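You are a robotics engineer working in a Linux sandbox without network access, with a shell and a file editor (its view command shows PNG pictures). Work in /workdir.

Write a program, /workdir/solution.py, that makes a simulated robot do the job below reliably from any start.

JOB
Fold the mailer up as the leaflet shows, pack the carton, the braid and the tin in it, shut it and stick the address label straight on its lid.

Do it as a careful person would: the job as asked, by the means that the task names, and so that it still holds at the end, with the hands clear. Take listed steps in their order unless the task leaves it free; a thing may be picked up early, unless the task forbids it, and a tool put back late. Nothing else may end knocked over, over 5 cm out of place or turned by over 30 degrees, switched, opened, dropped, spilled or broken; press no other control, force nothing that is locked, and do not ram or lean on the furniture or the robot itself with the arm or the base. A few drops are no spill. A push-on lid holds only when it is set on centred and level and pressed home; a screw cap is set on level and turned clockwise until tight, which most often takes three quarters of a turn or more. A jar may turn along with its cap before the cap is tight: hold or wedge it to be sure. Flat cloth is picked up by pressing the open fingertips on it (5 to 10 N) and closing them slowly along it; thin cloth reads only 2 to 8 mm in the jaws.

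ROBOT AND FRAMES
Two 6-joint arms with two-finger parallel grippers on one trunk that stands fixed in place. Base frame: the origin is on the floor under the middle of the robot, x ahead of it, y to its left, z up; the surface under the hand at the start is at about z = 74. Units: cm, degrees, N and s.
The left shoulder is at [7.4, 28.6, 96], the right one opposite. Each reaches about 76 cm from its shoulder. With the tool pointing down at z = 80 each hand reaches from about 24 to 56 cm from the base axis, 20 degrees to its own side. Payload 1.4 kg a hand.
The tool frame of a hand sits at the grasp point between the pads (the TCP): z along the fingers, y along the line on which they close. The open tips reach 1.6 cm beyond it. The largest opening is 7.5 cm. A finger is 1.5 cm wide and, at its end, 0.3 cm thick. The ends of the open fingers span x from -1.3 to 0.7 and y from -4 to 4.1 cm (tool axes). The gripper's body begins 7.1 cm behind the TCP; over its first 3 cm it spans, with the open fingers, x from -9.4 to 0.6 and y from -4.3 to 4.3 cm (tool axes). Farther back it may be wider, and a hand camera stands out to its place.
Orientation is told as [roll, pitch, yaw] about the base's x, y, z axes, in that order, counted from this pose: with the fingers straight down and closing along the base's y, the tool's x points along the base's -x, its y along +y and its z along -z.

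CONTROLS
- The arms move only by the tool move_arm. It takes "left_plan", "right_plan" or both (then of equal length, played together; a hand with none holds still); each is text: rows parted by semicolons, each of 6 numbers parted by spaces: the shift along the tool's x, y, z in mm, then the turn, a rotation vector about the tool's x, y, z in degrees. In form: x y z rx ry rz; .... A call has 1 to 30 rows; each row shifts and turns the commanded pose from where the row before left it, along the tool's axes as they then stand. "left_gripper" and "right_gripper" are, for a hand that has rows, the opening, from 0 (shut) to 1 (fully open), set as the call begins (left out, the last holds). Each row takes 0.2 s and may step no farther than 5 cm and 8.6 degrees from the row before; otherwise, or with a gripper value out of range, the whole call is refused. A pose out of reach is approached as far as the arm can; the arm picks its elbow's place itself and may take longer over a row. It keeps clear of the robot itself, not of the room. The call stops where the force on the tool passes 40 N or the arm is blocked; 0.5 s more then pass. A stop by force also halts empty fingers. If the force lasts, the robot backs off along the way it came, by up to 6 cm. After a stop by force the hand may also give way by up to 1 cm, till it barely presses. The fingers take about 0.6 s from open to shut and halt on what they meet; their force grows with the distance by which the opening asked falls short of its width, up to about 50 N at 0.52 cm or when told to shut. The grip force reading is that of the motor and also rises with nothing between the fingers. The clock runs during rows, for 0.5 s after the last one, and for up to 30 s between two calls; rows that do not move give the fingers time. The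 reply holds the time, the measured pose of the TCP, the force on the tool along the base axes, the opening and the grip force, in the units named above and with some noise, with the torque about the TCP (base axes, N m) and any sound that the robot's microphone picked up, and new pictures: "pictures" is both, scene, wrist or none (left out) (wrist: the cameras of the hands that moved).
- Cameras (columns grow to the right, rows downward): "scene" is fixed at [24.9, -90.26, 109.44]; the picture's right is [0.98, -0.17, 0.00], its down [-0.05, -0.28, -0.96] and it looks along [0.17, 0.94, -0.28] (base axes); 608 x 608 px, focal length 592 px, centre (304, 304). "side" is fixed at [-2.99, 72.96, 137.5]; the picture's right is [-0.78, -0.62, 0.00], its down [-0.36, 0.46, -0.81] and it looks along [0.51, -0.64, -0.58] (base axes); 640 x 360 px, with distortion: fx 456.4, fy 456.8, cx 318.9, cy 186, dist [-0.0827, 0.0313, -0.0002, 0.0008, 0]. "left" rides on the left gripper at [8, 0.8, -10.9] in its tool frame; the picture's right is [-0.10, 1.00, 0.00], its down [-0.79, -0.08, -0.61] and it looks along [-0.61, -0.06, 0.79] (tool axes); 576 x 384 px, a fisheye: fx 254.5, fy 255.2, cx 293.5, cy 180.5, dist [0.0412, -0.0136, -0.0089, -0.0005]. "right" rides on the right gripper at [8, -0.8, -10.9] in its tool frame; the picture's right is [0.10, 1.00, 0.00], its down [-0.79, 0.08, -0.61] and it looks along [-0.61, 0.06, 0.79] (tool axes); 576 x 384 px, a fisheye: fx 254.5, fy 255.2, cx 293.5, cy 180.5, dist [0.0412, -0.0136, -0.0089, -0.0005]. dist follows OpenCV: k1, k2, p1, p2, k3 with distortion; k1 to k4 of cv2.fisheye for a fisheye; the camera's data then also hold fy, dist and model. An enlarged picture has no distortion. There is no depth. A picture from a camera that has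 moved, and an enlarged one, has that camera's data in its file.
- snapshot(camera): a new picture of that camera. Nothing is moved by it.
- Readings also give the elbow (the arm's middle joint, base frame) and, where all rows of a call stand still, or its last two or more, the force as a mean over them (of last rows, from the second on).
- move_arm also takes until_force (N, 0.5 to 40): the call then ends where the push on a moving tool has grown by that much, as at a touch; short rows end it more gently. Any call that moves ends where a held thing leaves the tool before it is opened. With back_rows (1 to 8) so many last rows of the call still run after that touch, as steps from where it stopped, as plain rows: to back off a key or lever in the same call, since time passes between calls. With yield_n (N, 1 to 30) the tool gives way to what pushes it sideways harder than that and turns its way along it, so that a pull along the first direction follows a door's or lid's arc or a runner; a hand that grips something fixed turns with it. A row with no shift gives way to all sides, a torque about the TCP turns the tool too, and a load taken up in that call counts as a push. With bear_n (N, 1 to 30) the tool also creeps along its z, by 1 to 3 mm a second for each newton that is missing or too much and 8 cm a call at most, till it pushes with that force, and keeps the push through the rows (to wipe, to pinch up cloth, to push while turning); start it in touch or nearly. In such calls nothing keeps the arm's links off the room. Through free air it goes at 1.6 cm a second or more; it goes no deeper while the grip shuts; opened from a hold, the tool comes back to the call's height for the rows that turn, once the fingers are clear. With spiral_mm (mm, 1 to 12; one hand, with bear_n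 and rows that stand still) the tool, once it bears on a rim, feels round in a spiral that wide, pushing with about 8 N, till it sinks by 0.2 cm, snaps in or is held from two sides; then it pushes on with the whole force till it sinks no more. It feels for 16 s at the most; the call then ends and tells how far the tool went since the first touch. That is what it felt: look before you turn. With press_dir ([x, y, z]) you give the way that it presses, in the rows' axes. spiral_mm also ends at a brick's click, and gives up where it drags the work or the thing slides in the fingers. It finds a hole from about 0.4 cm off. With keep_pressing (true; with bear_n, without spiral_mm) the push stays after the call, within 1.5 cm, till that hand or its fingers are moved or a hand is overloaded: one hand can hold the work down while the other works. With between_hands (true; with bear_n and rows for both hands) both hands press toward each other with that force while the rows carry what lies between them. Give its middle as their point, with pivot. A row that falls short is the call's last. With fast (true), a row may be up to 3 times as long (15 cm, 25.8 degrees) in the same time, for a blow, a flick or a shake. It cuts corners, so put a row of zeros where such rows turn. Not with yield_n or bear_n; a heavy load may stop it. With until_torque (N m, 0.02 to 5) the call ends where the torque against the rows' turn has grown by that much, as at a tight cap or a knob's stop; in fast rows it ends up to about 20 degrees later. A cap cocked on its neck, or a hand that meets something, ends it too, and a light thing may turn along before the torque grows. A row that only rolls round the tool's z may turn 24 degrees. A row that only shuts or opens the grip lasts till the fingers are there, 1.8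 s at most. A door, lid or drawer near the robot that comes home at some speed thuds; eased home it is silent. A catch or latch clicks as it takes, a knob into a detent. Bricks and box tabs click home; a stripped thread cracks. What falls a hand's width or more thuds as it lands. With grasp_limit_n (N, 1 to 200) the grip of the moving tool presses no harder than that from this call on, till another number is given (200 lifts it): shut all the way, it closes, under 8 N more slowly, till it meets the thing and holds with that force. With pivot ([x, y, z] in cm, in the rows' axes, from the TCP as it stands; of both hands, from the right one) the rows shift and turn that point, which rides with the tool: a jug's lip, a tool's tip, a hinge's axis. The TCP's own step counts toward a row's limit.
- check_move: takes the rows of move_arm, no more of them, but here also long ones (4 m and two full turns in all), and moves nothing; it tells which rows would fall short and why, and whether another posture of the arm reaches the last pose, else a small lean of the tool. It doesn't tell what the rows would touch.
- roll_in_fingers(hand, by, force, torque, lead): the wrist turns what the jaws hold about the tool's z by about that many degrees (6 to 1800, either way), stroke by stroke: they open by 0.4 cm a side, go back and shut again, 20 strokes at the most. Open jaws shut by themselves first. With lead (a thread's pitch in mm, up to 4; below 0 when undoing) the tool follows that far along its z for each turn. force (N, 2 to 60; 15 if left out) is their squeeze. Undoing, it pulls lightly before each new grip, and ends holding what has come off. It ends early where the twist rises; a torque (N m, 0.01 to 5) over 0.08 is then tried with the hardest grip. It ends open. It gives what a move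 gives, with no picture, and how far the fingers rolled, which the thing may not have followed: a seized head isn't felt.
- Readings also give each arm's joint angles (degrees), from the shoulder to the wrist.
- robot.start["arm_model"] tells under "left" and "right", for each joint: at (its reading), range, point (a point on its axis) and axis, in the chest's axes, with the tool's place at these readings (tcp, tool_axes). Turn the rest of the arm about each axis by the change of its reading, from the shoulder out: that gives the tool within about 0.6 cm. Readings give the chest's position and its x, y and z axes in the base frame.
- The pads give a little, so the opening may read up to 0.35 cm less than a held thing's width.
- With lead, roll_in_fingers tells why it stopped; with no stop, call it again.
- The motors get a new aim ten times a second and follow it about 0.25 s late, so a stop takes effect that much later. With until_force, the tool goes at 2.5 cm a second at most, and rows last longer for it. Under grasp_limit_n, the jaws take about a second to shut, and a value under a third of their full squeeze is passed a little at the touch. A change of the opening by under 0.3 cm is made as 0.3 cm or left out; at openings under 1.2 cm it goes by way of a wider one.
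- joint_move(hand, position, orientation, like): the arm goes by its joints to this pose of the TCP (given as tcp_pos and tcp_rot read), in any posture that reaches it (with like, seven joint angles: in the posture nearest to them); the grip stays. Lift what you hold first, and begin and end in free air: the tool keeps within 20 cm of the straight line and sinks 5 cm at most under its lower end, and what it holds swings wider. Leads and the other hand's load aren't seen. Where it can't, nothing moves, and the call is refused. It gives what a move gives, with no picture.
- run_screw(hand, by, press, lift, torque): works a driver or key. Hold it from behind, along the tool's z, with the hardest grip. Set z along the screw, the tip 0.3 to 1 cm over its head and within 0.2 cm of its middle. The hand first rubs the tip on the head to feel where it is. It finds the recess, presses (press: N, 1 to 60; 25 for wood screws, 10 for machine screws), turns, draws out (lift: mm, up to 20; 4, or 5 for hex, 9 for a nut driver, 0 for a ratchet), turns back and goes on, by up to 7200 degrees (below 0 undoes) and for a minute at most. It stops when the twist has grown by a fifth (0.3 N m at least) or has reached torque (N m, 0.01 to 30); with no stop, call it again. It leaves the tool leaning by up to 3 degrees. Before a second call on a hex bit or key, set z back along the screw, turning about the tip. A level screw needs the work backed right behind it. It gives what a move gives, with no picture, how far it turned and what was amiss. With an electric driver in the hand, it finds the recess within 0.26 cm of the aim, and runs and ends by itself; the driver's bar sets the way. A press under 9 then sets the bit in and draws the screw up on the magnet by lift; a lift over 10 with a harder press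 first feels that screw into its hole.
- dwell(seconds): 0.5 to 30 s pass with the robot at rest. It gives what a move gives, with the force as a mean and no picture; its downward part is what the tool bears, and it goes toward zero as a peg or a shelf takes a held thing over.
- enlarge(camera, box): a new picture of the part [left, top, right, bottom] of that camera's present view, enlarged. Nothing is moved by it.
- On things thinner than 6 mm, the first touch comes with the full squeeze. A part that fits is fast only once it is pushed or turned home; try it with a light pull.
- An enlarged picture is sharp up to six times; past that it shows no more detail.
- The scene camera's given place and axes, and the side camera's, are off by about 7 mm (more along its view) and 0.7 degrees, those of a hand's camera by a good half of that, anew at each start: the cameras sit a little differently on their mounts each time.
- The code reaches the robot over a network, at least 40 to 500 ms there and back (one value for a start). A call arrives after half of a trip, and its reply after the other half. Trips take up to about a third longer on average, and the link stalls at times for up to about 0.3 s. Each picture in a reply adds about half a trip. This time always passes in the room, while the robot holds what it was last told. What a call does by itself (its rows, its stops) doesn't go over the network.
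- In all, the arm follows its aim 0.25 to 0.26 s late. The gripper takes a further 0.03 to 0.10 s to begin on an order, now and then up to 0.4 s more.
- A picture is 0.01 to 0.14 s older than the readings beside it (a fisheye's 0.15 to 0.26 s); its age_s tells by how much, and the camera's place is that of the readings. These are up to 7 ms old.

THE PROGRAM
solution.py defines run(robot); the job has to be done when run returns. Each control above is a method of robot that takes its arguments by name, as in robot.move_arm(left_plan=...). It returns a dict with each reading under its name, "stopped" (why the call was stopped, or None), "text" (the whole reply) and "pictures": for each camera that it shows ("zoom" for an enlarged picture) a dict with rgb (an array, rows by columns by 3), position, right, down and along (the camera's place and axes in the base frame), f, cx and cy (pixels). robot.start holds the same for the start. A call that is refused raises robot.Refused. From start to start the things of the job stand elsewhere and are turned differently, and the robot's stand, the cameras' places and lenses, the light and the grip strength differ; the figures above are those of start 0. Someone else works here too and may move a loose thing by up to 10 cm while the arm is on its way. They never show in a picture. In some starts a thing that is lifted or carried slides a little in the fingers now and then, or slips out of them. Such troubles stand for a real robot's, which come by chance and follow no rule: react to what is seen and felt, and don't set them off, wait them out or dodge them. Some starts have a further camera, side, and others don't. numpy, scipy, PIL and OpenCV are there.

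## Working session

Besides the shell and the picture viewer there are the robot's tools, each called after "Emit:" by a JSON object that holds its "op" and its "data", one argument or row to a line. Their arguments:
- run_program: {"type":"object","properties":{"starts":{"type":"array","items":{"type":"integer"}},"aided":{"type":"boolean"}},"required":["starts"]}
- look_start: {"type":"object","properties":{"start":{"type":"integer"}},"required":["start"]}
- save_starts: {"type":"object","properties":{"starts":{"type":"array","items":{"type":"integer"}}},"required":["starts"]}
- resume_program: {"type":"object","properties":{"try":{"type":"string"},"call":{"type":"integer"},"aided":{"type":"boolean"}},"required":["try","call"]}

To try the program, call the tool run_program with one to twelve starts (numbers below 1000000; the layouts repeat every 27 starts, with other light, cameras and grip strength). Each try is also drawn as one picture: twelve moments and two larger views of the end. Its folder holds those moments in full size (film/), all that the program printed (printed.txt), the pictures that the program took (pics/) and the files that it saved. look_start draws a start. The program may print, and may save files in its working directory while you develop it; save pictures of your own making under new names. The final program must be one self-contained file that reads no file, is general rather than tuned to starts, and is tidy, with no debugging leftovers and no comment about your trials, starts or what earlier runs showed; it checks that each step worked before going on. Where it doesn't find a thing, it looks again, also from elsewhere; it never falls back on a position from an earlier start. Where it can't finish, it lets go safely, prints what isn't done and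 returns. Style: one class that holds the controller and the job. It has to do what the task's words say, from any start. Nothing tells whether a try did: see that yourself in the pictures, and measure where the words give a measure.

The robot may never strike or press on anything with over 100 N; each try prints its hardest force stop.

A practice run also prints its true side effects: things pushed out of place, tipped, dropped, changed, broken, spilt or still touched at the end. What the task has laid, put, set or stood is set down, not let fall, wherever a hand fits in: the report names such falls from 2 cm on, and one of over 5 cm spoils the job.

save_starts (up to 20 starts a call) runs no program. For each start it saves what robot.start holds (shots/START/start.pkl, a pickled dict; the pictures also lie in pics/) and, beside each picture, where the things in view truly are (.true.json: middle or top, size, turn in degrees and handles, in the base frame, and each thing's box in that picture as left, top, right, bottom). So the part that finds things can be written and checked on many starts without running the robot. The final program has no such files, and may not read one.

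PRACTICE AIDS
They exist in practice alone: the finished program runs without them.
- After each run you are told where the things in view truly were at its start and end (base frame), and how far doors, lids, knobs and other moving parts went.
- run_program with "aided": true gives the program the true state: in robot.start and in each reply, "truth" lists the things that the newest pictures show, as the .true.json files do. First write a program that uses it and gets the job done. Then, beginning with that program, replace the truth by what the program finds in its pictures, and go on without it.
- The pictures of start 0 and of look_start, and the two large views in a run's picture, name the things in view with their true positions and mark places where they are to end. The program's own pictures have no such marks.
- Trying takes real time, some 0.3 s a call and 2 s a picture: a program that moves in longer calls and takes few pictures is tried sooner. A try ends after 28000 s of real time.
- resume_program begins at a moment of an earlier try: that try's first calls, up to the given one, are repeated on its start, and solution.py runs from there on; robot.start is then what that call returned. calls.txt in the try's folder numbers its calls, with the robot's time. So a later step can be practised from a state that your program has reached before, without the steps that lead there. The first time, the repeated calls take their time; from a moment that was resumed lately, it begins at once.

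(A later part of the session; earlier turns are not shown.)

```bash
cd /workdir; cat src/4_pack.py src/5_lid.py
```

```text
    # ------------------------------------------------------------ packing

    def roomy_place(self, outline, poses, enough):
        """The place near the present one that keeps an outline clear and leaves enough leeway in the poses, and its cost."""
        places = np.stack(np.meshgrid(np.arange(36, 47, 1.5), np.arange(-14, 13, 2), np.arange(-112, -83, 4)), -1).reshape(-1, 3)
        places = np.r_[[self.place], places]
        costs = 2 * self.crowding(places, outline) + np.abs(places - self.place) @ [.03, .03, .015] + .3
        costs[0] -= .3
        best, poses = (np.inf, None), list(poses)
        for k in np.argsort(costs):
            lack = 0
            for n, (hand, target) in enumerate(poses):
                if costs[k] + lack >= best[0]:
                    poses.insert(0, poses.pop(max(0, n - 1)))
                    break
                lack = max(lack, enough - self.leeway(hand, [target], places[k]))
            best = min(best, (costs[k] + lack, k), key=lambda choice: choice[0])
        return places[best[1]], best[0]

    def set_box_aside(self):
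        """Slides the finished box to where both hands have room to pack and shut it, and lets go of it."""
        self.angles.update(back=89.5, front=89, lid=0)
        room = [u + 1j * v for u in range(-13, 18, 2) for v in range(-6, 7, 2)]
        self.go('left', self.aside('left'), grip=OPENING)
        self.shift_box(self.roomy_place(room, self.hard_poses(), 4)[0])
        self.go('left', self.aside('left', 22, -5))
        self.let_go('right', self.aside('right'))
        self.holding = None
        self.look(HANDS, ['lid'])

    def sight_good(self, name, near=False):
        """Where, and how high, the right camera sees one of the goods outside the box, if it does."""
        view = self.view('right')
        mailer = cv2.dilate(cover(view, mailer_rims(self.place, self.angles)), np.ones((15, 15)))
        place, floor, share = find_good(view, good_evidence(view, name) * (1 - mailer), name, TRAY, near)
        self.log('== good', name, place, round(floor, 2), round(share, 2))
        return place if share > .25 else None, floor

    def search_good(self, name):
        """Looks over the tray and round it until one of the goods is seen; gives its place."""
        middle, shoulder = (self.tray.min(0) + self.tray.max(0)) / 2, self.arms['right']['points'][0, :2]
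        beside = self.to_base(pose((19, -3, 0), np.eye(3)))[0][:2]
        for spot in [*(middle + [(-5, 0), (-14, 2), (6, 3), (7, -9), (-8, -10)]), beside]:
            out, reach = unit(spot - shoulder), np.linalg.norm(spot - shoulder)
            place = np.r_[shoulder + out * np.clip(reach, 28, 48), np.degrees(np.arctan2(*out[::-1])) - 90]

            def at(pitch):
                return pose(19 * Z, across('right', 0, pitch))

            pitch = self.least_pitch('right', lambda p: [at(p)], np.arange(np.clip(2 * (reach - 28), -25, 0), 46, 5), place)
            self.drive({'right': self.swing('right', at(pitch), place)}, {'right': OPENING}, step=4)
            place = self.sight_good(name)[0]
            if place is not None:
                return place
        return None

    @staticmethod
    def on_good(u, v, z):
        """The pose that holds one of the goods with its underside's middle at a point."""
        return pose((u, v - .2, z + .7), across('right', 0, 34))

    def holds_good(self, name):
        return abs(self.gap('right') - GOODS[name][0][0]) < .7

    def pick_good(self, name, place):
        """Closes in on one of the goods, looking again on the way, and lifts it; tells whether that worked."""
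        def ease(place):
            turn = self.aim['right'][1].T @ self.to_base(self.on_good(0, 0, 0), place)[1]
            return min(6, self.leeway('right', [self.on_good(0, 0, z) for z in (0, 4)], place)) - .01 * np.linalg.norm(spin_of(turn))

        def at(up):
            tcp, axes, _ = self.on_good(0, 0, floor + up)
            return self.hover('right', tcp + TIP * axes[:, 2], axes, place)

        floor = TRAY
        for look, up in enumerate((7, 3.2, 3.2, 3.2, 3.2)):
            place = max((place + turn * Z for turn in range(0, 360, 20 if name == 'tin' else 180)), key=ease)
            self.drive({'right': self.swing('right', at(up), place)}, {'right': GOODS[name][0][0] + 1.8})
            seen, floor = self.sight_good(name, near=True)
            if seen is None:
                return False
            change = np.r_[seen[:2] - place[:2], 0 if name == 'tin' else (seen[2] - place[2] + 90) % 180 - 90]
            place = place + change
            if look and (np.abs(change) < [1, 1, 10]).all():
                break
        else:
            return False
        self.go('right', at(2), at(0), place=place, step=.7, hold=1)
        self.go('right', at(0), place=place, grip=0, hold=9, grasp_limit_n=7)
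        if not self.holds_good(name):
            self.go('right', at(0), at(0), at(0), at(7), place=place, grip=OPENING)
            return False
        self.carrying = name
        self.go('right', at(1), at(2), at(4), at(9), place=place, step=2)
        return True

    def set_good_down(self, name, u, floor):
        """Carries one of the goods over the side wall and sets it down toward the back, clear of the tuck."""
        self.drive({'right': self.swing('right', self.on_good(22, 0, 10))})
        self.look()
        if not self.holds_good(name):
            raise Trouble(f'the {name} slipped out of the fingers')
        self.go('right', self.on_good(13, -1, 10), self.on_good(u, -1, 9.5), self.on_good(u, .1, 8.5))
        self.go('right', self.on_good(u, .1, floor + 6), self.on_good(u, .1, floor + 2), step=1.2)
        self.go('right', self.on_good(u, .9, floor + .9), self.on_good(u, .9, floor + .1), step=.5, hold=1)
        self.carrying = None
        self.go('right', *[self.on_good(u, .9, floor + .1)] * 3, self.on_good(u, .7, floor + 2), self.on_good(u, .1, 8),
                self.on_good(u + 3, -1, 10), self.aside('right', 10, -7, 13), grip=GOODS[name][0][0] + .8, step=2)

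    def lies_in_box(self, name, floor):
        """Looks into the box from above; tells whether one of the goods lies there."""
        looking = [self.hover('right', point, along('right')) for point in ((10, -7, 13), (0, -2, 13))]
        self.drive({'right': self.swing('right', self.aside('right', 10, -7, 13))})
        self.go('right', *looking, grip=OPENING)
        view, (origin, axes) = self.view('right'), frame_of(self.place)
        corners = origin + np.c_[rectangle(np.array([17, 10])), [floor + THICK] * 4] @ axes.T
        inside = cv2.fillPoly(np.zeros(view['light'].shape, np.uint8), [np.int32(project(view, corners))], 1) > 0
        place, _, share = find_good(view, np.where(inside, good_evidence(view, name, inside), -1), name, floor)
        self.log('== inside', name, (place[:2] - origin[:2]) @ axes[:2, :2], place[2] - self.place[2], round(share, 2))
        self.go('right', looking[0], self.aside('right', 15, -6))
        return share > .25

    def pack_good(self, name, u, floor):
        """Takes one of the goods from the tray and sets it down in the box."""
        for _ in range(5):
            place = self.search_good(name)
            try:
                if place is not None and not self.pick_good(name, place):
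                    continue
                if place is not None:
                    self.set_good_down(name, u, floor)
            except Trouble:
                self.log('== trouble')
                if self.carrying and self.holds_good(name):
                    raise
                self.carrying = None
                self.drive({'right': [lifted(self.aim['right'], Z * max(0, TABLE + 11 - self.aim['right'][0][2]))]})
            if self.lies_in_box(name, floor):
                return
        raise Trouble(f'the {name} could not be packed')

    def pack(self):
        self.pack_good('carton', -2.8, CARD)
        self.pack_good('braid', 3.1, CARD)
        self.pack_good('tin', -2.8, CARD + THICK)

    # ------------------------------------------------------------ shutting the lid

    def on_lid(self, point, axes, part=(0, 0, TIP), push=(0, 0, 0), **angles):
        """A pose that rides on the lid: the point as on the flat blank, the axes as for the upright lid."""
        turn, shift = panel_frames({**self.angles, **angles})['lid']
        return pose(shift + turn @ point, turn @ spin(-90 * U) @ axes, part, push)

    def pinch_lid(self, hand, out=0, up=0, push=(0, 0, 0), **angles):
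        """The pose in which the jaws straddle the lid's side, over its wing."""
        return self.on_lid((SIDE[hand] * (5.5 + out), LID + 6.2 + up, 0), along(hand, 68), push=push, **angles)

    def by_wing(self, hand, angle, out=0, up=0, gap=5.5):
        """The pose with the front fingertip on a wing that stands at this angle."""
        g = SIDE[hand]
        return self.on_lid((g * (WING + 3.8 * cos(angle) + out), LID + 5.8 + up, 3.8 * sin(angle)), along(hand, 68),
                           (0, g * gap / 2, TIP))

    def poke(self, name, u, v, force=0, off=0, **angles):
        """The pose with the right hand's shut fingertips on the outside of the lid or the tuck."""
        turn, shift = panel_frames({**self.angles, **angles})[name]
        return pose(shift + turn @ (u, v, -CARD / 2 - off), along('right', 35, 15), tip_for(35), force * turn[:, 2])

    def on_tuck(self, angle, lid=44, force=6, off=0):
        return self.poke('tuck', -3, TUCK + 4.8, force, off, lid=lid, tuck=angle)

    def on_top(self, lid, force=0, off=0):
        return self.poke('lid', 1, TUCK - 1.5, force, off, lid=lid)

    def hard_poses(self):
        """The poses that are hardest to reach in packing the box and shutting it, each with its hand."""
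        left = [self.pinch_lid('left', out, lid=lid) for out, lid in ((0, 0), (0, 60), (5, 60))]
        right = [self.on_tuck(0, off=3), self.on_tuck(70), self.on_tuck(125, 60), self.on_good(3, 0, 2), self.on_good(-3, 0, 9)]
        return ([(hand, self.by_wing(hand, -25, 0, up)) for hand in HANDS for up in (0, 4.3)]
                + [('left', target) for target in left] + [('right', target) for target in right])

    def take_by_lid(self):
        """The left hand comes down over the lid's side and pinches it."""
        self.go('left', lifted(self.pinch_lid('left', 4.5, 4.5), -7 * V), self.pinch_lid('left', 4, 4.5), grip=5)
        self.go('left', self.pinch_lid('left', 2, 1.5), self.pinch_lid('left', .6), step=2)
        self.go('left', self.pinch_lid('left', .6), grip=0, hold=4, grasp_limit_n=200)
        if self.gap('left') < .08:
            raise Trouble('the lid was missed')
        self.go('left', self.pinch_lid('left', .6, 0, -4 * Z))

    def crease_wing(self, hand):
        """Sweeps a wing inward and pinches it flat on the lid."""
        for _ in range(3):
            self.go(hand, self.by_wing(hand, -25, 0, 4.3), self.by_wing(hand, -25), grip=5.5, step=2)
            self.go(hand, *[self.by_wing(hand, a) for a in range(-25, 136, 16)], step=1)
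            self.go(hand, self.pinch_lid(hand), grip=0, hold=4, step=.5, grasp_limit_n=200)
            self.peek(hand)
            if self.gap(hand) > .37:
                return
            self.go(hand, *[self.pinch_lid(hand)] * 3, self.pinch_lid(hand, 2, 1.5), self.pinch_lid(hand, 4, 4.5), grip=5.5)
        raise Trouble(f'the {hand} wing would not fold')

    def crease_wings(self):
        """Creases both wings so that they spring back about square to the lid; the left hand keeps hold of it."""
        self.look(HANDS, ['lid'])
        self.take_by_lid()
        self.go('right', lifted(self.by_wing('right', 0, 0, 4.5), -7 * V), grip=5.5)
        self.crease_wing('right')
        self.go('left', self.pinch_lid('left', .6))
        self.go('left', *[self.pinch_lid('left', .6)] * 3, self.pinch_lid('left', 2, 1.5), self.pinch_lid('left', 4.5, 4.5), grip=4)
        self.crease_wing('left')
        self.go('right', self.pinch_lid('right'), *[self.by_wing('right', a) for a in range(135, 74, -15)],
                self.by_wing('right', 75, 3), grip=5.5, step=1.5)
        self.angles.update({'left wing': 172, 'right wing': 102})

    def fold_tuck(self):
        """Brings the lid part way down and folds the tuck in behind the front wall; the left hand still holds the lid."""
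        def holder(lid, against=(0, 0, 0)):
            return self.to_base(self.pinch_lid('left', 0, 0, -4 * Z - .8 * np.minimum(against, (0, 9, 0)), lid=lid), place)

        place, lid = self.place, 0
        for _ in range(4):
            self.drive({'left': [holder(a) for a in np.linspace(lid, 44, 7)],
                        'right': [self.to_base(lifted(self.on_tuck(0, force=0), (17, 0, 3)))]}, {'right': 0}, step=1.5)
            self.go('right', self.on_tuck(0, force=0, off=3), self.on_tuck(0, force=0, off=.5), step=2)
            for stage, step in (([(a, 44) for a in np.linspace(10, 125, 12)], 1), ([(125, a) for a in (48, 52, 56, 60)], .7)):
                self.drive({'right': [self.to_base(self.on_tuck(*state)) for state in stage],
                            'left': [holder(state[1], self.on_tuck(*state)[2][:3]) for state in stage]}, step=step, hold=1)
            away = [self.on_tuck(112, 60, 0, 1), lifted(self.on_tuck(100, 60, 0, 1), 6 * Z),
                    self.hover('right', (5, -6, 16), along('right', 20, 10))]
            self.drive({'right': [self.to_base(target) for target in away], 'left': [holder(60)]})
            self.zoom((0, 0, 8))
            propped, self.angles['lid'] = self.where('left')[0][2] - self.aim['left'][0][2] > .2, 60
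            if self.measure(['right'], 'tuck', [0, 20, 40, 60, 110]) > 85 and not propped:
                return
            lid = 60
        raise Trouble('the tuck would not go in')

    def shut_lid(self):
        """The right hand takes the lid over from the left one and presses it home."""
        self.go('right', self.on_top(60, 0, 2))
        self.go('right', self.on_top(60), self.on_top(62, 3), step=.7)
        pinch = lifted(self.to_mailer(self.aim['left']), 0)
        self.go('left', pinch, pinch, lifted(pinch, -5 * U), grip=2.2, step=1)
        self.go('left', lifted(pinch, (-6, 0, 5)), self.hover('left', (-15, -3, 16), along('left', 25)))
        self.angles.update({'tuck': 88, 'left wing': 100, 'right wing': 100})
        for force in (20, 25, 30):
            self.go('right', *[self.on_top(a, 3) for a in range(66, 85, 6)], step=.5)
            self.press('right', lambda up, push: self.on_top(91, push, up), force)
            self.go('right', self.on_top(90), self.on_top(70, 0, 1), self.on_top(50, 0, 3), lifted(self.on_top(50, 0, 3), (5, 0, 3)))
            self.go('right', self.hover('right', (12, -3, 16), along('right', 15)), grip=OPENING)
            self.angles['lid'] = 91
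            lid = likeliest(self.look(), self.place, self.angles, 'lid', range(55, 92, 4))
            self.log('== lid', lid)
            if lid > 80:
                return
            self.go('right', lifted(self.on_top(50, 0, 3), (5, 0, 3)), self.on_top(50, 0, 1), grip=0)
        raise Trouble('the lid would not stay shut')
```

```bash
cd /workdir; cat src/6_label.py src/7_job.py src/9_tail.py; cat devh.py
```

```text
    # ------------------------------------------------------------ the label

    def spot_label(self):
        """Looks at the feeder until the label is seen from straight in front of it; gives its place."""
        place, sure = np.r_[self.feeder.mean(0) - (4, 0), -90], False
        for up in (9, 5, 5, 12, 5, 5):
            def at(pitch):
                return pose((0, -3.2, FEEDER + up), across('left', 0, pitch))

            pitch = self.least_pitch('left', lambda p: [at(p)], range(0, 46, 5), place)
            self.drive({'left': self.swing('left', at(pitch), place)}, {'left': OPENING}, step=4)
            seen, share = find_label(self.view('left'), place, FEEDER)
            self.log('== label', seen, share)
            if share > .45:
                if sure and (np.abs(seen - place) < [1.5, 1.5, 6]).all():
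                    return seen
                place = seen
            sure = share > .45
        raise Trouble('the label was not found')

    @staticmethod
    def picking(turn, tilt, side):
        """Poses in the label's frame: before its free end, round it, pinching it, and peeling it off."""
        axes, low = edgewise(turn, tilt, side), np.array([0, -2.4, FEEDER + .1])
        back, tip = -unit(axes[:, 2] * [1, 1, 0]), np.array([0, -1.45 - 1.5 * cos(tilt), FEEDER + 1.5 * sin(tilt)])
        return [pose(point, axes) for point in (low + 4 * back + 5 * Z, low + 3.5 * back, low, tip, tip + 2 * Z, tip + 8 * Z)]

    @staticmethod
    def laying(turn, side, v=0):
        """Poses that set the label's far end on the lid, lower the rest and then back out from under it."""
        return [pose(np.add((LABEL_AT, v, HEIGHT + CARD / 2), point), edgewise(turn, 40, side))
                for point in ((0, -.6, 7.5), (0, -.6, 5.1), (0, -1.8, 3.3), (0, -2.3, 1.1), (0, -5.2, 1.3), (-6, -5.5, 7))]

    def plan_label(self, label):
        """The way of holding the label and the place for the box that leave the left arm most room."""
        room, plans = [u + 1j * v for u in range(-14, 15, 2) for v in range(-6, 7, 2)], []
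        for side, turn in ((-1, 0), (-1, 8), (-1, -15), (1, 0), (1, -15), (1, -30)):
            leeway, tilt = max((min(2.5, self.leeway('left', self.picking(turn, tilt, side)[1::2], label)), tilt) for tilt in (45, 38, 30))
            plans.append((2.5 - leeway + abs(turn) / 50 + side / 2, turn, tilt, side))
        best = np.inf,
        for cost, turn, tilt, side in sorted(plans):
            if cost < best[0]:
                place, more = self.roomy_place(room, [('left', self.laying(turn, side)[k]) for k in (0, 4, 5)], 2.5)
                best = min(best, (cost + more, turn, tilt, side, place), key=lambda plan: plan[0])
        self.log('== plan', best)
        return best[1:]

    def turn_box(self, goal):
        """Slides the shut box to a place between a fingertip of each hand."""
        def at(hand, out, up=0, force=0):
            return leaning(hand, pitches[hand], out, up, force)

        def leaning(hand, pitch, out=0, up=0, force=0):
            g = SIDE[hand]
            return pose((g * (OUTER + .35 + out), 0, 3 + up), across(hand, 25, pitch), push=-g * force * U)

        pitches = {hand: max(self.least_pitch(hand, lambda p: [leaning(hand, p), leaning(hand, p, 4, 8)], range(10, 51, 5), place)
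                             for place in (self.place, goal)) for hand in HANDS}
        self.move({hand: [at(hand, 4, 8), at(hand, 3, 3), at(hand, 1)] for hand in HANDS}, {hand: 0 for hand in HANDS})
        self.move({hand: [at(hand, 0), at(hand, 0, 0, 6)] for hand in HANDS}, step=.4, hold=1)
        self.drive({hand: [self.to_base(at(hand, 0, 0, 6), place) for place in np.linspace(self.place, goal, 5)]
                    for hand in HANDS}, step=1, hold=1)
        self.place = goal
        self.move({hand: [at(hand, 0), at(hand, 1.5), at(hand, 3, 3), at(hand, 4, 8), self.aside(hand)]
                   for hand in HANDS})

    def pick_label(self, label, turn, tilt, side):
        """Pinches the label's free end and peels it off the feeder."""
        above, before, around, pinch, *peeling = self.picking(turn, tilt, side)
        self.drive({'left': self.swing('left', above, label)}, {'left': 3})
        self.go('left', before, place=label, step=2)
        self.go('left', around, place=label, step=.7, hold=1)
        self.go('left', pinch, place=label, grip=0, hold=5, step=.4, grasp_limit_n=20)
        self.go('left', peeling[0], place=label, step=.5)
        self.go('left', peeling[1], place=label, step=1)

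    def dab(self, u, v, up=0, force=0):
        """The pose with the right hand's shut fingertips on the label."""
        return pose((u, v, HEIGHT + CARD / 2 + up), along('right', 40, -12), tip_for(30), -force * Z)

    def lay_label(self, turn, side):
        """Lays the held label on the lid from its far end on, and smooths it down; tells whether it was in the hand."""
        above = self.laying(turn, side)[0]
        self.go('right', self.hover('right', (12.5, 5.5, 15), along('right', 15)), grip=OPENING)
        self.drive({'left': self.swing('left', lifted(above, (-14, -2, 2))) + [self.to_base(above)]}, hold=1)
        tcp, tool, _ = self.where('left')
        (out, askew), share = find_held_label(self.view('right'), tcp + TIP * tool[:, 2], frame_of(self.place)[1] @ spin(-47 * U))
        self.log('== held', np.array([out, askew, share]))
        if share < .4:
            return False
        above, *lowering, out, away = self.laying(turn - askew, side, -.7 * out) if share > .7 else self.laying(turn, side)
        beside = pose((13, 3, 12), along('right', 40))
        self.move({'left': [above], 'right': [beside]}, {'right': 0}, hold=1)
        self.go('left', *lowering, step=.5)
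        self.go('right', self.dab(LABEL_AT, 2.8, 3), self.dab(LABEL_AT, 2.8, 1))
        top, _ = self.press('right', lambda up, push: self.dab(LABEL_AT, 2.8, up, push), 9)
        self.go('left', lowering[-1], grip=1, hold=3)
        self.go('left', out, step=.4)
        self.go('right', self.dab(LABEL_AT, 2.8, top), self.dab(LABEL_AT, 2.8, top + 2), beside)
        self.go('left', away, step=2)
        self.drive({'left': self.swing('left', self.aside('left', 23))})
        self.go('right', self.dab(LABEL_AT, 2.8, top + 3))
        way = []
        for k, v in enumerate(np.linspace(3.6, -3.6, 10)):
            u = LABEL_AT + 1.5 * (-1) ** k
            way += [self.dab(u, v, top + up, push) for up, push in ((.8, 0), (0, 0), (0, 6), (0, 6), (0, 6), (0, 0), (.8, 0))]
        self.go('right', *way, step=.8)
        return True

    def stick_label(self):
        """Takes the label from the feeder and sticks it on the lid."""
        for _ in range(3):
            self.move({hand: [self.aside(hand)] for hand in HANDS}, {hand: OPENING for hand in HANDS})
            label = self.spot_label()
            turn, tilt, side, goal = self.plan_label(label)
            if np.abs(goal - self.place).max() > .1:
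                self.drive({'left': self.swing('left', self.aside('left'))})
                self.turn_box(goal)
                label = self.spot_label()
            self.pick_label(label, turn, tilt, side)
            self.look(['right'])
            if self.lay_label(turn, side):
                break
        else:
            raise Trouble('the label could not be picked up')
        self.go('right', self.dab(LABEL_AT, 0, 6), self.hover('right', (-3, -1, 15), along('right')), grip=OPENING)
        place, share = find_label(self.view('right'), self.place, HEIGHT + CARD / 2, 12)
        self.log('== stuck', place, share)
        self.go('right', self.hover('right', (14, -3, 17), along('right')))
        if share < .5 or abs(place[2] - self.place[2]) > 8:
            raise Trouble('the label is not seen straight on the lid')

    # ------------------------------------------------------------ the job

    def fold(self):
        """Folds the flat blank into an open box with both side walls locked."""
        self.crease_back_ear('right')
        self.crease_back_ear('left')
        self.stand_front_wall()
        self.crease_front_ear('left')
        self.crease_front_ear('right')
        self.raise_back_wall()
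        self.roll_side('right')
        self.lock_side('right')
        self.change_hands()
        self.roll_side('left')
        self.lock_side('left')

    def withdraw(self):
        """Puts down what is carried, opens both hands and lifts them clear."""
        for hand in HANDS:
            try:
                here = lifted(self.aim[hand], 0)
                if self.carrying and hand == 'right':
                    self.drive({hand: [lifted(here, Z * (TABLE + 2 - here[0][2]))]}, step=1, until_force=8)
            except Trouble:
                pass
            try:
                here, self.carrying = self.where(hand), None
                self.drive({hand: [here] * 3 + [lifted(here, Z * max(0, TABLE + 16 - here[0][2]))]},
                           {hand: min(OPENING, self.gap(hand) + 1.5)}, step=2)
            except Trouble as trouble:
                print(f'The {hand} hand is not clear: {trouble}.')

    def run(self):
        steps = [('fold the mailer', (self.look_around, self.square_up, self.fold)),
                 ('pack the carton, the braid and the tin', (self.set_box_aside, self.pack)),
                 ('shut the lid', (self.crease_wings, self.fold_tuck, self.shut_lid)),
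                 ('stick the label on', (self.stick_label,))]
        for k, (_, parts) in enumerate(steps):
            try:
                for part in parts:
                    part()
            except (Trouble, self.robot.Refused) as trouble:
                print(f'Stopped because {trouble}. Not done:', '; '.join(name for name, _ in steps[k:]) + '.')
                self.withdraw()
                return
        print('The mailer is folded, packed, shut and labelled.')


def run(robot):
    MailerJob(robot).run()


# ======== dev harness
import pickle, glob, time, traceback
np.set_printoptions(precision=2, suppress=True, linewidth=200)
class Spy:
    def __init__(s, robot): s.r = robot; s.calls = 0; s.start = robot.start; s.Refused = robot.Refused; s.f = open('log.txt', 'w'); s.truth = {}
    def log(s, *a): print(*a, file=s.f, flush=True)
    def __getattr__(s, k):
        def call(**kw):
            r = getattr(s.r, k)(**kw); s.calls += 1; s.last = r
            if k in ('snapshot', 'enlarge', 'dwell') and (r.get('heard') or 'click' in r.get('text', '')): s.log('   HEARD in', k, s.calls, r.get('heard'), r.get('text')[:200])
            if k in ('snapshot', 'enlarge') and r.get('truth'):
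                T = {t['name']: t for t in r['truth']}; s.truth.update(T)
                s.log('   T', s.calls, ' '.join(''.join(w[0] for w in k[7:].replace('wing', 'Wing').split()) + '=%.1f' % t['now'] for k, t in sorted(T.items()) if abs(t.get('now', 0)) > .5), [T['mailer'][k] for k in ('centre', 'yaw', 'tilt')] if 'mailer' in T else '')
            return r
        return call
class Dev(MailerJob):
    def log(self, *a): self.robot.log(*a)
    def drive(self, ways, *a, **k):
        try: super().drive(ways, *a, **k)
        finally:
            for h in ways:
                p, R, _ = self.to_mailer(self.where(h)); pa, Ra, _ = self.to_mailer(ways[h][-1]); r = self.reply
                self.log(self.robot.calls, h[0], 't', r['t'], 'aim', pa + 1.6 * Ra[:, 2], 'err', p - pa, 'rot', np.round(spin_of(R @ Ra.T), 1), 'F', np.round(np.array(r[h + '_force']) @ frame_of(self.place)[1]), 'g', r[h + '_finger_gap'], r[h + '_grasp_force'], (r['stopped'] or '')[:60], r.get('heard', ''),
                         *[l[:400] + str(r[h + '_joint angles']) for l in r['text'].split('\n') if 'short' in l])
    def calibrate(self, s):
        x, m = super().calibrate(s); self.log('== cal', len(s[-1]['views']), round(m, 2), x[:16], x[16:32], x[32:]); return x, m
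    def view(self, hand):
        v = super().view(hand); self.keep(v); return v
    def keep(self, v):
        self.robot.kept = self.robot.__dict__.get('kept', []) + [dict({k: x for k, x in v.items() if k not in ('light', 'brown', 'rgb')}, rgb=self.robot.last['pictures'][v['hand']]['rgb'], place=self.place.copy(), angles=dict(self.angles), truth=self.robot.last.get('truth'), call=self.robot.calls)]
    def locate(self, views, creases=(), *a, **k):
        sh = super().locate(views, creases, *a, **k); self.log('== loc 0', self.place, {n: round(float(self.angles[n])) for n in creases}); return sh
    def press(self, hand, at, f, *a):
        c = self.robot.calls; up = super().press(hand, at, f, *a); self.log('== press', hand[0], f, 'up %.2f felt %.0f in %d' % (up[0], self.reply[hand + '_force'][2], self.robot.calls - c)); return up
    def free_place(self, o, *a):
        g = super().free_place(o, *a); self.log('== goal', g, self.crowding(g[None], o)); return g
    def zoom(self, pt=(0, 0, 5), half=16, cam='scene'):
        c = self.scene; o, B = frame_of(self.place); q = np.array([c['right'], c['down'], c['along']]) @ (o + B @ pt - c['position'])
        x, y = q[:2] / q[2] * c['f'] + [c['cx'], c['cy']]; w = half * c['f'] / q[2]; x = np.clip(x, w, 608 - w); y = np.clip(y, w, 608 - w)
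        self.robot.enlarge(camera=cam, box=[int(x - w), int(y - w), int(x + w), int(y + w)])
    def peek(self, hand='left'): self.robot.snapshot(camera=hand)
def stages(robot, names):
    t0 = time.time(); spy = Spy(robot); k0 = 0
    if robot.start['t'] > .5:
        files = sorted(glob.glob('/workdir/runs/*/ck_*.pkl'))[::-1]
        key = '_%.1f_%.0f.pkl' % (robot.start['t'], 0)
        cand = [(abs(float(f.split('_')[-2]) - robot.start['t']), i, f) for i, f in enumerate(files)]
        for _, _, f in sorted(cand):
            d = pickle.load(open(f, 'rb'))
            if np.allclose(d['pos'], robot.start['left_tcp_pos'] + robot.start['right_tcp_pos'], atol=.3): break
        job = Dev.__new__(Dev); job.__dict__.update(MailerJob(spy).__dict__ if 'arm_model' in robot.start else {'carrying': None}); job.__dict__.update(d['state']); job.robot, job.reply = spy, robot.start; spy.calls, k0 = d['calls'], d['k']
    else:
        job = Dev(spy); job.scene = {k: v for k, v in robot.start['pictures']['scene'].items() if k != 'rgb'}
    try:
        for k, name in enumerate(names):
            if k < k0: continue
            spy.log('==', name, 'from call', spy.calls, 'real %.0f' % (time.time() - t0))
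            exec(name if '(' in name else 'job.' + name + '()', dict(globals(), job=job))
            job.reply = spy.dwell(seconds=.5)
            state = {k: v for k, v in job.__dict__.items() if k not in ('robot', 'reply')}
            pickle.dump(dict(pos=job.reply['left_tcp_pos'] + job.reply['right_tcp_pos'], state=state, calls=spy.calls, k=k + 1), open('ck_%d_%.1f_0.pkl' % (k, job.reply['t']), 'wb'))
    except Exception as e:
        spy.log('ERR', repr(e), *[f'{f.name}:{f.lineno}' for f in traceback.extract_tb(e.__traceback__)[2:]]); job.zoom(half=22)
    spy.log('== end at call', spy.calls, 'real %.0f' % (time.time() - t0)); pickle.dump(spy.__dict__.get('kept', []), open('kept.pkl', 'wb'))
def zoomh(job, hand, pt, half=4):
    v = job.corrected(job.raw_view(hand)); o, B = frame_of(job.place); P = o + B @ np.array(pt, float)
    x, y = project(v, P[None])[0]; w = half * v['f'] / np.linalg.norm(P - v['position']); x = np.clip(x, w, 576 - w); y = np.clip(y, w, 384 - w)
    job.robot.enlarge(camera=hand, box=[int(x - w), int(y - w), int(x + w), int(y + w)])
Dev.zoomh = zoomh
```

```bash
cd /workdir; grep -n short runs/089_start366/log.txt | cut -c1-700; tail -22 runs/089_start366/log.txt | cut -c1-260; echo; tail -22 runs/089_start304/log.txt | cut -c1-260
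```

```text
390:326 r t 615.2 aim [-2.8 -0.1  9.2] err [ 0.88 -1.44  1.2 ] rot [-0.9 -0.2  0.6] F [ 8. -4. -1.] g 5.04 6.6   right hand out of reach, approached as far as the arm can: row 9 (row 9: the arm would meet the other arm; short by 0.9 cm and 0.0 degrees)[53.3, 49.4, 0.0, 62.2, 45.5, 117.7, 54.9]
392:ERR Blocked('a move was cut short: out of reach') pack:1500 pack_good:1486 set_good_down:1458 go:774 move:761 drive:1813 drive:735
308 r t 580.4 aim [3.1 0.7 1.1] err [ 0.12 -0.3   0.13] rot [-0.6 -0.3  0. ] F [ 3. -2.  2.] g 4.76 6.7  
309 r t 583.7 aim [10. -7. 13.] err [-0.01 -0.16 -0.08] rot [-0.1 -0.4  0. ] F [ 2. -2. -1.] g 5.56 0.1  
310 r t 584.9 aim [10. -7. 13.] err [-0.01 -0.14 -0.06] rot [-0.  -0.4 -0.1] F [ 0.  1. -2.] g 5.56 0.1  
311 r t 589.0 aim [ 0. -2. 13.] err [ 0.08 -0.05 -0.09] rot [-0.2 -0.4  0.4] F [ 6. -4. -0.] g 7.48 0.1  
== inside braid [2.34 1.55] -0.21385511604033525 0.7
313 r t 593.8 aim [15. -6. 16.] err [ 0.17 -0.23  0.08] rot [-1.2 -0.2  0.8] F [-5.  4.  0.] g 7.48 0.1  
314 r t 596.6 aim [36.11  5.49 19.  ] err [0.29 0.   0.08] rot [ 0.1 -0.6 -0.2] F [ 1. -6. -3.] g 7.48 0.0  
== good tin [ 40.75 -29.65   0.  ] 0.4 0.59
316 r t 599.3 aim [37.16  2.65  8.1 ] err [ 0.21 -0.23  0.05] rot [-1.1 -0.2 -0.2] F [-1.  3. -2.] g 6.76 0.1  
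== good tin [ 40.78 -29.57   0.  ] 0.3 0.89
318 r t 601.1 aim [37.08  2.67  4.2 ] err [ 0.16 -0.18  0.11] rot [-0.5 -0.2 -0. ] F [ 1. -1.  3.] g 6.76 0.0  
== good tin [ 40.7  -29.44   0.  ] 0.5 0.52
320 r t 603.6 aim [36.95  2.58  1.2 ] err [ 0.17 -0.24  0.31] rot [-0.5 -0.2  0.3] F [1. 0. 3.] g 6.76 0.0  
321 r t 607.5 aim [36.95  2.58  1.2 ] err [ 0.17 -0.27  0.23] rot [-0.6 -0.3  0.2] F [ 0. -1. -0.] g 5.04 6.7  
322 r t 609.5 aim [36.95  2.58 10.2 ] err [ 0.13 -0.23  0.13] rot [-1.1 -0.3  0.2] F [-1.  4. -3.] g 5.04 6.8  
323 r t 611.9 aim [22.  -0.2 10.7] err [ 0.03 -0.37  0.17] rot [-0.8 -0.3  0.6] F [ 2. -3. -1.] g 5.04 7.1  
== loc 0 [ 42.73   7.33 -96.1 ] {}
== agree 0.95
326 r t 615.2 aim [-2.8 -0.1  9.2] err [ 0.88 -1.44  1.2 ] rot [-0.9 -0.2  0.6] F [ 8. -4. -1.] g 5.04 6.6   right hand out of reach, approached as far as the arm can: row 9 (row 9: the arm would meet the other arm; short by 0.9 cm and 0.0 degrees)[53.3, 49.4,
== trouble
ERR Blocked('a move was cut short: out of reach') pack:1500 pack_good:1486 set_good_down:1458 go:774 move:761 drive:1813 drive:735
== end at call 327 real 1263

374 r t 716.3 aim [10.12 -0.46  3.  ] err [-0.74 -0.08  0.11] rot [-0.3  1.9  1.7] F [ 5.  4. -1.] g 0.0 41.3  
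375 l t 719.5 aim [-14.  -3.  16.] err [ 0.22 -0.08  0.17] rot [ 0.1 -0.7 -0.1] F [3. 3. 0.] g 0.0 38.4  
375 r t 719.5 aim [14. -3. 16.] err [ 0.01 -0.12 -0.03] rot [-0.5  0.7  0.6] F [-1.  5.  0.] g 0.0 41.4  
376 l t 722.3 aim [-48.4   -2.71  16.5 ] err [-0.14 -0.11 -0.22] rot [-0.1  0.1  0.2] F [-1.  4.  0.] g 7.45 0.0  
== label [ 36.89  37.45 -67.57] 0.9791666666666666
378 l t 724.3 aim [-43.15  -6.59  12.5 ] err [-0.03 -0.24 -0.17] rot [-0.1 -0.1 -0.2] F [-0.  5.  0.] g 7.45 0.1  
== label [ 37.01  37.45 -67.72] 0.7291666666666666
380 l t 729.1 aim [-41.53  -9.26  12.6 ] err [ 0.2  -0.17 -0.19] rot [-0.1 -0.6  0.4] F [2. 2. 0.] g 3.04 0.1  
381 l t 730.5 aim [-41.76  -8.81   7.6 ] err [ 0.14 -0.13  0.04] rot [-0.  -0.   0.3] F [-1. -0. -0.] g 3.04 0.0  
382 l t 732.5 aim [-43.37  -5.71   7.6 ] err [ 0.09 -0.28 -0.06] rot [0.  0.2 0.2] F [-0. -2.  2.] g 3.04 0.0  
383 l t 735.0 aim [-43.34  -5.82   8.56] err [0.08 0.07 0.26] rot [1.  0.3 0.4] F [-0. -0.  1.] g 0.04 39.4  
384 l t 736.6 aim [-43.34  -5.82  10.56] err [ 0.05 -0.17  0.05] rot [0.1 0.3 0.3] F [-0. -0. -2.] g 0.04 39.9  
385 l t 738.6 aim [-43.34  -5.82  16.56] err [ 0.15 -0.13 -0.09] rot [ 0.3 -0.   0.1] F [ 0.  1. -2.] g 0.04 39.4  
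== loc 0 [ 45.22  -5.82 -84.56] {}
== agree 0.95
387 r t 742.4 aim [12.5  5.5 15. ] err [ 0.08  0.04 -0.03] rot [0.2 0.3 0.2] F [-0. -8. -2.] g 7.49 0.1  
388 l t 747.2 aim [ 2.6  -0.6  15.11] err [ 0.29 -0.03  0.08] rot [-0.1 -0.6 -0.1] F [-8. -2. -0.] g 0.04 39.5  
== held [ 0.37 -3.37  0.98]
389 l t 747.2 aim [ 2.6  -0.86 15.11] err [0.19 0.22 0.09] rot [-0.1 -2.8 -2.7] F [-8. -2. -0.] g 0.04 39.5  
389 r t 747.2 aim [13.  3. 12.] err [-1.03  2.55  3.28] rot [  0.2 -24.7   0.2] F [-1. -2. -0.] g 7.49 0.1  
ERR Trouble("a pose is out of the left hand's reach") stick_label:1736 lay_label:1707 move:761 drive:1813 drive:723 plan:748 command_for:697
== end at call 390 real 1407
```

```bash
cd /workdir; grep -n "== plan" runs/08[79]_*/log.txt runs/084_*/log.txt | cut -c1-200; grep -n "== held" runs/0[78]*/log.txt | cut -c1-100; sed -n 1,80p mock.py
```

```text
runs/087_start130/log.txt:404:== plan (np.float64(-0.5), 0, 45, -1, array([ 42.03,  -9.49, -81.84]))
runs/087_start141/log.txt:398:== plan (np.float64(-0.5), 0, 45, -1, array([ 42.46,  -0.33, -80.46]))
runs/087_start227/log.txt:426:== plan (np.float64(-0.5), 0, 45, -1, array([ 41.3 ,  -5.34, -84.83]))
runs/087_start255/log.txt:392:== plan (np.float64(-0.5), 0, 45, -1, array([ 40.18, -12.13, -87.78]))
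runs/087_start283/log.txt:434:== plan (np.float64(1.465347739559704), 0, 45, 1, array([  46.5,   -8. , -112. ]))
runs/087_start95/log.txt:416:== plan (np.float64(-0.5), 0, 45, -1, array([ 42.3 ,   0.91, -80.51]))
runs/089_start304/log.txt:428:== plan (np.float64(0.05160172497562504), 8, 45, -1, array([ 45.,  -6., -84.]))
runs/089_start333/log.txt:453:== plan (np.float64(-0.5), 0, 45, -1, array([ 41.24,  -6.12, -79.85]))
runs/089_start394/log.txt:419:== plan (np.float64(0.3750038128749895), 8, 30, -1, array([ 42.,  -6., -84.]))
runs/089_start422/log.txt:433:== plan (np.float64(-0.5), 0, 45, -1, array([ 40.85,  -6.93, -85.87]))
runs/089_start450/log.txt:451:== plan (np.float64(1.2530938205026516), 0, 45, 1, array([  42.,    4., -108.]))
runs/089_start478/log.txt:441:== plan (np.float64(1.2214326233465653), 0, 45, 1, array([  40.5,    0. , -112. ]))
runs/089_start507/log.txt:402:== plan (np.float64(1.267309180165931), 0, 45, 1, array([  45.,    0., -108.]))
runs/084_start101/log.txt:430:== plan (np.float64(1.2712617071737582), 0, 45, 1, array([  42.,    0., -112.]))
runs/084_start158/log.txt:405:== plan (np.float64(-0.5), 0, 45, -1, array([ 40.94,   3.15, -82.69]))
runs/084_start27/log.txt:561:== plan (np.float64(0.44362934763371087), 8, 45, -1, array([ 38.04,  -4.19, -93.27]))
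runs/084_start37/log.txt:396:== plan (np.float64(1.2053883670415226), 0, 45, 1, array([  43.5,    2. , -108. ]))
runs/070_start2/log.txt:167:== held [-0.48 -0.04 -9.42  0.48]
runs/073_start3/log.txt:507:== held [-0.46 -0.43  0.98]
runs/073_start8/log.txt:566:== held [ 0.18 -2.47  0.98]
runs/077_start113/log.txt:487:== held [-0.27 -0.49  0.98]
runs/077_start85/log.txt:495:== held [ 0.24 -0.59  0.98]
runs/084_start101/log.txt:454:== held [-0.56 -0.79  1.  ]
runs/084_start158/log.txt:416:== held [0.64 0.48 0.98]
runs/084_start27/log.txt:572:== held [-0.07 -2.46  1.  ]
runs/084_start37/log.txt:420:== held [ 0.11 -2.64  0.97]
runs/087_start130/log.txt:415:== held [-0.09  0.37  1.  ]
runs/087_start141/log.txt:409:== held [0.17 0.18 1.  ]
runs/087_start227/log.txt:437:== held [ 0.14 -0.06  0.98]
runs/087_start255/log.txt:403:== held [0.18 0.39 0.98]
runs/087_start95/log.txt:427:== held [ 0.38 -1.63  0.98]
runs/088_start283/log.txt:32:== held [-0.67 -0.08  0.98]
runs/089_start304/log.txt:452:== held [ 0.37 -3.37  0.98]
runs/089_start333/log.txt:464:== held [0.5  0.86 0.98]
runs/089_start394/log.txt:443:== held [-0.07  1.52  0.98]
runs/089_start422/log.txt:444:== held [0.22 0.38 0.98]
runs/089_start450/log.txt:475:== held [-0.37  0.2   1.  ]
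runs/089_start478/log.txt:465:== held [-0.45 -1.51  0.98]
runs/089_start507/log.txt:426:== held [-0.27  0.11  0.98]
"""kinematic mock: catches python errors and unreachable poses"""
from dv import truth
import pickle,sys
exec(open('solution.py').read())
class Mock:
    Refused=RuntimeError
    def __init__(s,st): s.start=st; s.r={k:v for k,v in st.items() if k not in('pictures','arm_model')}; s.t=0; s.trace=[]
    def move_arm(s,**k):
        for h in HANDS:
            if h+'_gripper' in k: assert 0<=k[h+'_gripper']<=1; s.r[h+'_finger_gap']=k[h+'_gripper']*7.5
        P={}
        for h in HANDS:
            p=np.array(s.r[h+'_tcp_pos']); R=Rotation.from_euler('xyz',s.r[h+'_tcp_rot'],degrees=True).as_matrix()*[-1,1,-1]; P[h]=[(p,R)]
            if h+'_plan' not in k: continue
            rows=np.array([r.split() for r in k[h+'_plan'].split(';')],float); n=len(rows); q=np.array(s.r[h+'_joint angles'])[JOINTS]
            assert n<=30 and np.linalg.norm(rows[:,:3],axis=1).max()<=50 and np.linalg.norm(rows[:,3:],axis=1).max()<=8.6,rows
            for r in rows: p=p+R@r[:3]/10; R=R@spin(r[3:]); P[h].append((p,R)); q=s.job.inverse(h,p,R,q)[0]
            s.r[h+'_tcp_pos']=list(p); s.r[h+'_tcp_rot']=list(Rotation.from_matrix(R*[-1,1,-1]).as_euler('xyz',degrees=True)); s.r[h+'_joint angles']=list(np.insert(q,2,0))
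        s.t+=.2*n+.5; s.r['t']=round(s.t,1); s.r['text']=''; s.trace.append((P,{h:s.r[h+'_finger_gap'] for h in HANDS},s.job.place.copy(),dict(s.job.angles),[f'{f.name}:{f.lineno}' for f in traceback.extract_stack() if f.filename=='<string>' and f.name not in('go','move','work','<module>','drive')][-1])); return dict(s.r)
    def dwell(s,**k): return dict(s.r)
for _n in dir(Dev):
    if _n[0]=='x': setattr(MailerJob,_n,getattr(Dev,_n))
def rect(c,sz,yaw): return np.array([np.array(c)[:2]+(spin(Z*yaw)@[a*sz[0]/2,b*sz[1]/2,0])[:2] for a,b in ((1,1),(1,-1),(-1,-1),(-1,1))])
class MJ(MailerJob):
    def peek(s,*a): pass
    def zoom(s,*a,**k): pass
    def log(s,*a): pass
    def zoomb(s,*a): pass
    def view(s,h): return None
    def survey(s,stations):
        for st in stations: s.drive({h:[st[h]] for h in HANDS},{h:7.5 for h in HANDS},step=4)
    def measure(s,hands,name,c,*a,**k): s.angles[name]=90; return 90
    def locate(s,*a,**k): return 1
    def listen(s,r): s.reply=r; s.clicks+=1
    def gap(s,h): return 1
    def press(s,h,at,f,up=.6): s.go(h,at(up,0),at(0,0),at(0,f),step=.5); return 0,f
    def find_mailer(s,*a): pass
    def look(s,*a): pass
    def sight_good(s,name,near=0): t=s.T[name]; return np.r_[t['centre'][:2],t['yaw']+90 if name!='tin' else 0],TRAY
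    def take_by_ear(s,h,a,p): s.go(h,*[s.on_back_ear(h,a,p,back=b) for b in (7,3,0)],grip=3)
    def keep_square(s): pass
    def holds_good(s,name): return True
    def lies_in_box(s,name,floor):
        L=[s.hover('right',p,along('right')) for p in ((10,-7,13),(0,-2,13))]; s.drive({'right': s.swing('right', s.aside('right', 10, -7, 13))}); s.go('right', *L, grip=OPENING); s.go('right',L[0], s.aside('right',15,-6)); return True
    def view(s,h): return s
    def roomy_place(s,*a):
        t=time.time(); r=super().roomy_place(*a); s.note=getattr(s,'note','')+f' <{r[0]} {r[1]:.1f} {time.time()-t:.0f}s>'; return r
    def plan_label(s,l):
        n=s.note; t=time.time(); r=super().plan_label(l); s.note=n+f' L{r[:3]}{r[3] if (r[3]!=s.place).any() else ""} {time.time()-t:.0f}s'; return r
def likeliest(views,place,angles,name,c): return c[-1]
def find_label(j,near,height,reach=16): l=j.T['address label']; return (np.r_[l['centre'][:2],l['yaw']] if reach==16 else j.place),1
def find_held_label(*a): return np.zeros(2),1
def make(n):
    st=pickle.load(open(f'shots/{n}/start.pkl','rb')); r=Mock(st); j=MJ(r); r.job=j; T=truth(n); m=T['mailer']; l=T['address label']; tr=T.get('order tray')
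    if tr is None:
        cs=np.array([T[k]['centre'] for k in ('carton','braid','tin') if k in T]); d=cs[0]-cs[-1]; tr=dict(centre=cs.mean(0),yaw=np.degrees(np.arctan2(d[1],d[0]))+90)
    j.tray=rect(tr['centre'],(15,27),tr['yaw']); j.feeder=rect(l['centre']+spin(Z*l['yaw'])@[0,4.05,0],(12,11.8),l['yaw']); j.place=np.array([*m['centre'][:2],m['yaw']]); j.T=T
    for h in HANDS:
        p,R,_=j.to_base(pose((SIDE[h]*20,33,21),across(h)),(0,0,-90)); r.r[h+'_tcp_pos']=list(p); r.r[h+'_tcp_rot']=[0,0,0]; r.r[h+'_joint angles']=list(np.insert(j.inverse(h,p,R)[0],2,0))
    j.reply=dict(r.r); j.command={h:j.reading(h) for h in HANDS}; j.aim={h:j.where(h) for h in HANDS}; return j

from scipy.spatial import cKDTree
def seg(a,b,st=.5): a,b=np.array(a,float),np.array(b,float); return np.linspace(a,b,int(np.linalg.norm(b-a)/st)+2)
def finger():
    Pn=[]
    for z in np.r_[np.arange(1.55,-6.3,-.5),-6.3]:
        x0=np.interp(-z,[-1.55,2.6,4.2,5.2],[-.6,-4.3,-6.5,-9.4]); t=np.interp(-z,[-1.55,1.2,5.3],[.2,.65,2.3]); t2=.2+(t-.2)*.4
        Pn+=[seg([.7,0,z],[x0,0,z]),seg([.7,0,z],[.7,t,z]),seg([.7,t,z],[max(x0,-2),t,z]),seg([max(x0,-2),t,z],[x0,t2,z])]
    return np.vstack(Pn)
FING=finger()
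def boxpts(lo,hi,st=.8):
    g=np.stack(np.meshgrid(*[np.linspace(a,b,int((b-a)/st)+2) for a,b in zip(lo,hi)]),-1).reshape(-1,3)
    return g[(np.isclose(g,lo)|np.isclose(g,hi)).any(1)]
def cyl(a,b,r,st=1.):
    a,b=np.array(a,float),np.array(b,float); d=unit(b-a); u=unit(np.cross(d,[.3,.5,.81])); v=np.cross(d,u); t=np.linspace(0,6.283,int(6.283*r/st)+4)
    ring=np.cos(t)[:,None]*u+np.sin(t)[:,None]*v
    return np.vstack([(seg(a,b,st)[:,None]+r*ring).reshape(-1,3)]+[e+r*.5*ring for e in (a,b)])
PLATE=boxpts([-9.4,-4.3,-8.7],[.7,4.3,-6.3]); BODY=cyl([-4.4,0,-8.7],[-4.4,0,-19],2.9)
CAM={h:np.r_[boxpts([7,-.8*SIDE[h]-1.3,-13.5],[10,-.8*SIDE[h]+1.3,-10.4]),cyl([-2,0,-12],[8,-.8*SIDE[h],-12],.5)] for h in HANDS}
def parts(j,h,p,R,gap,q0=None):
```

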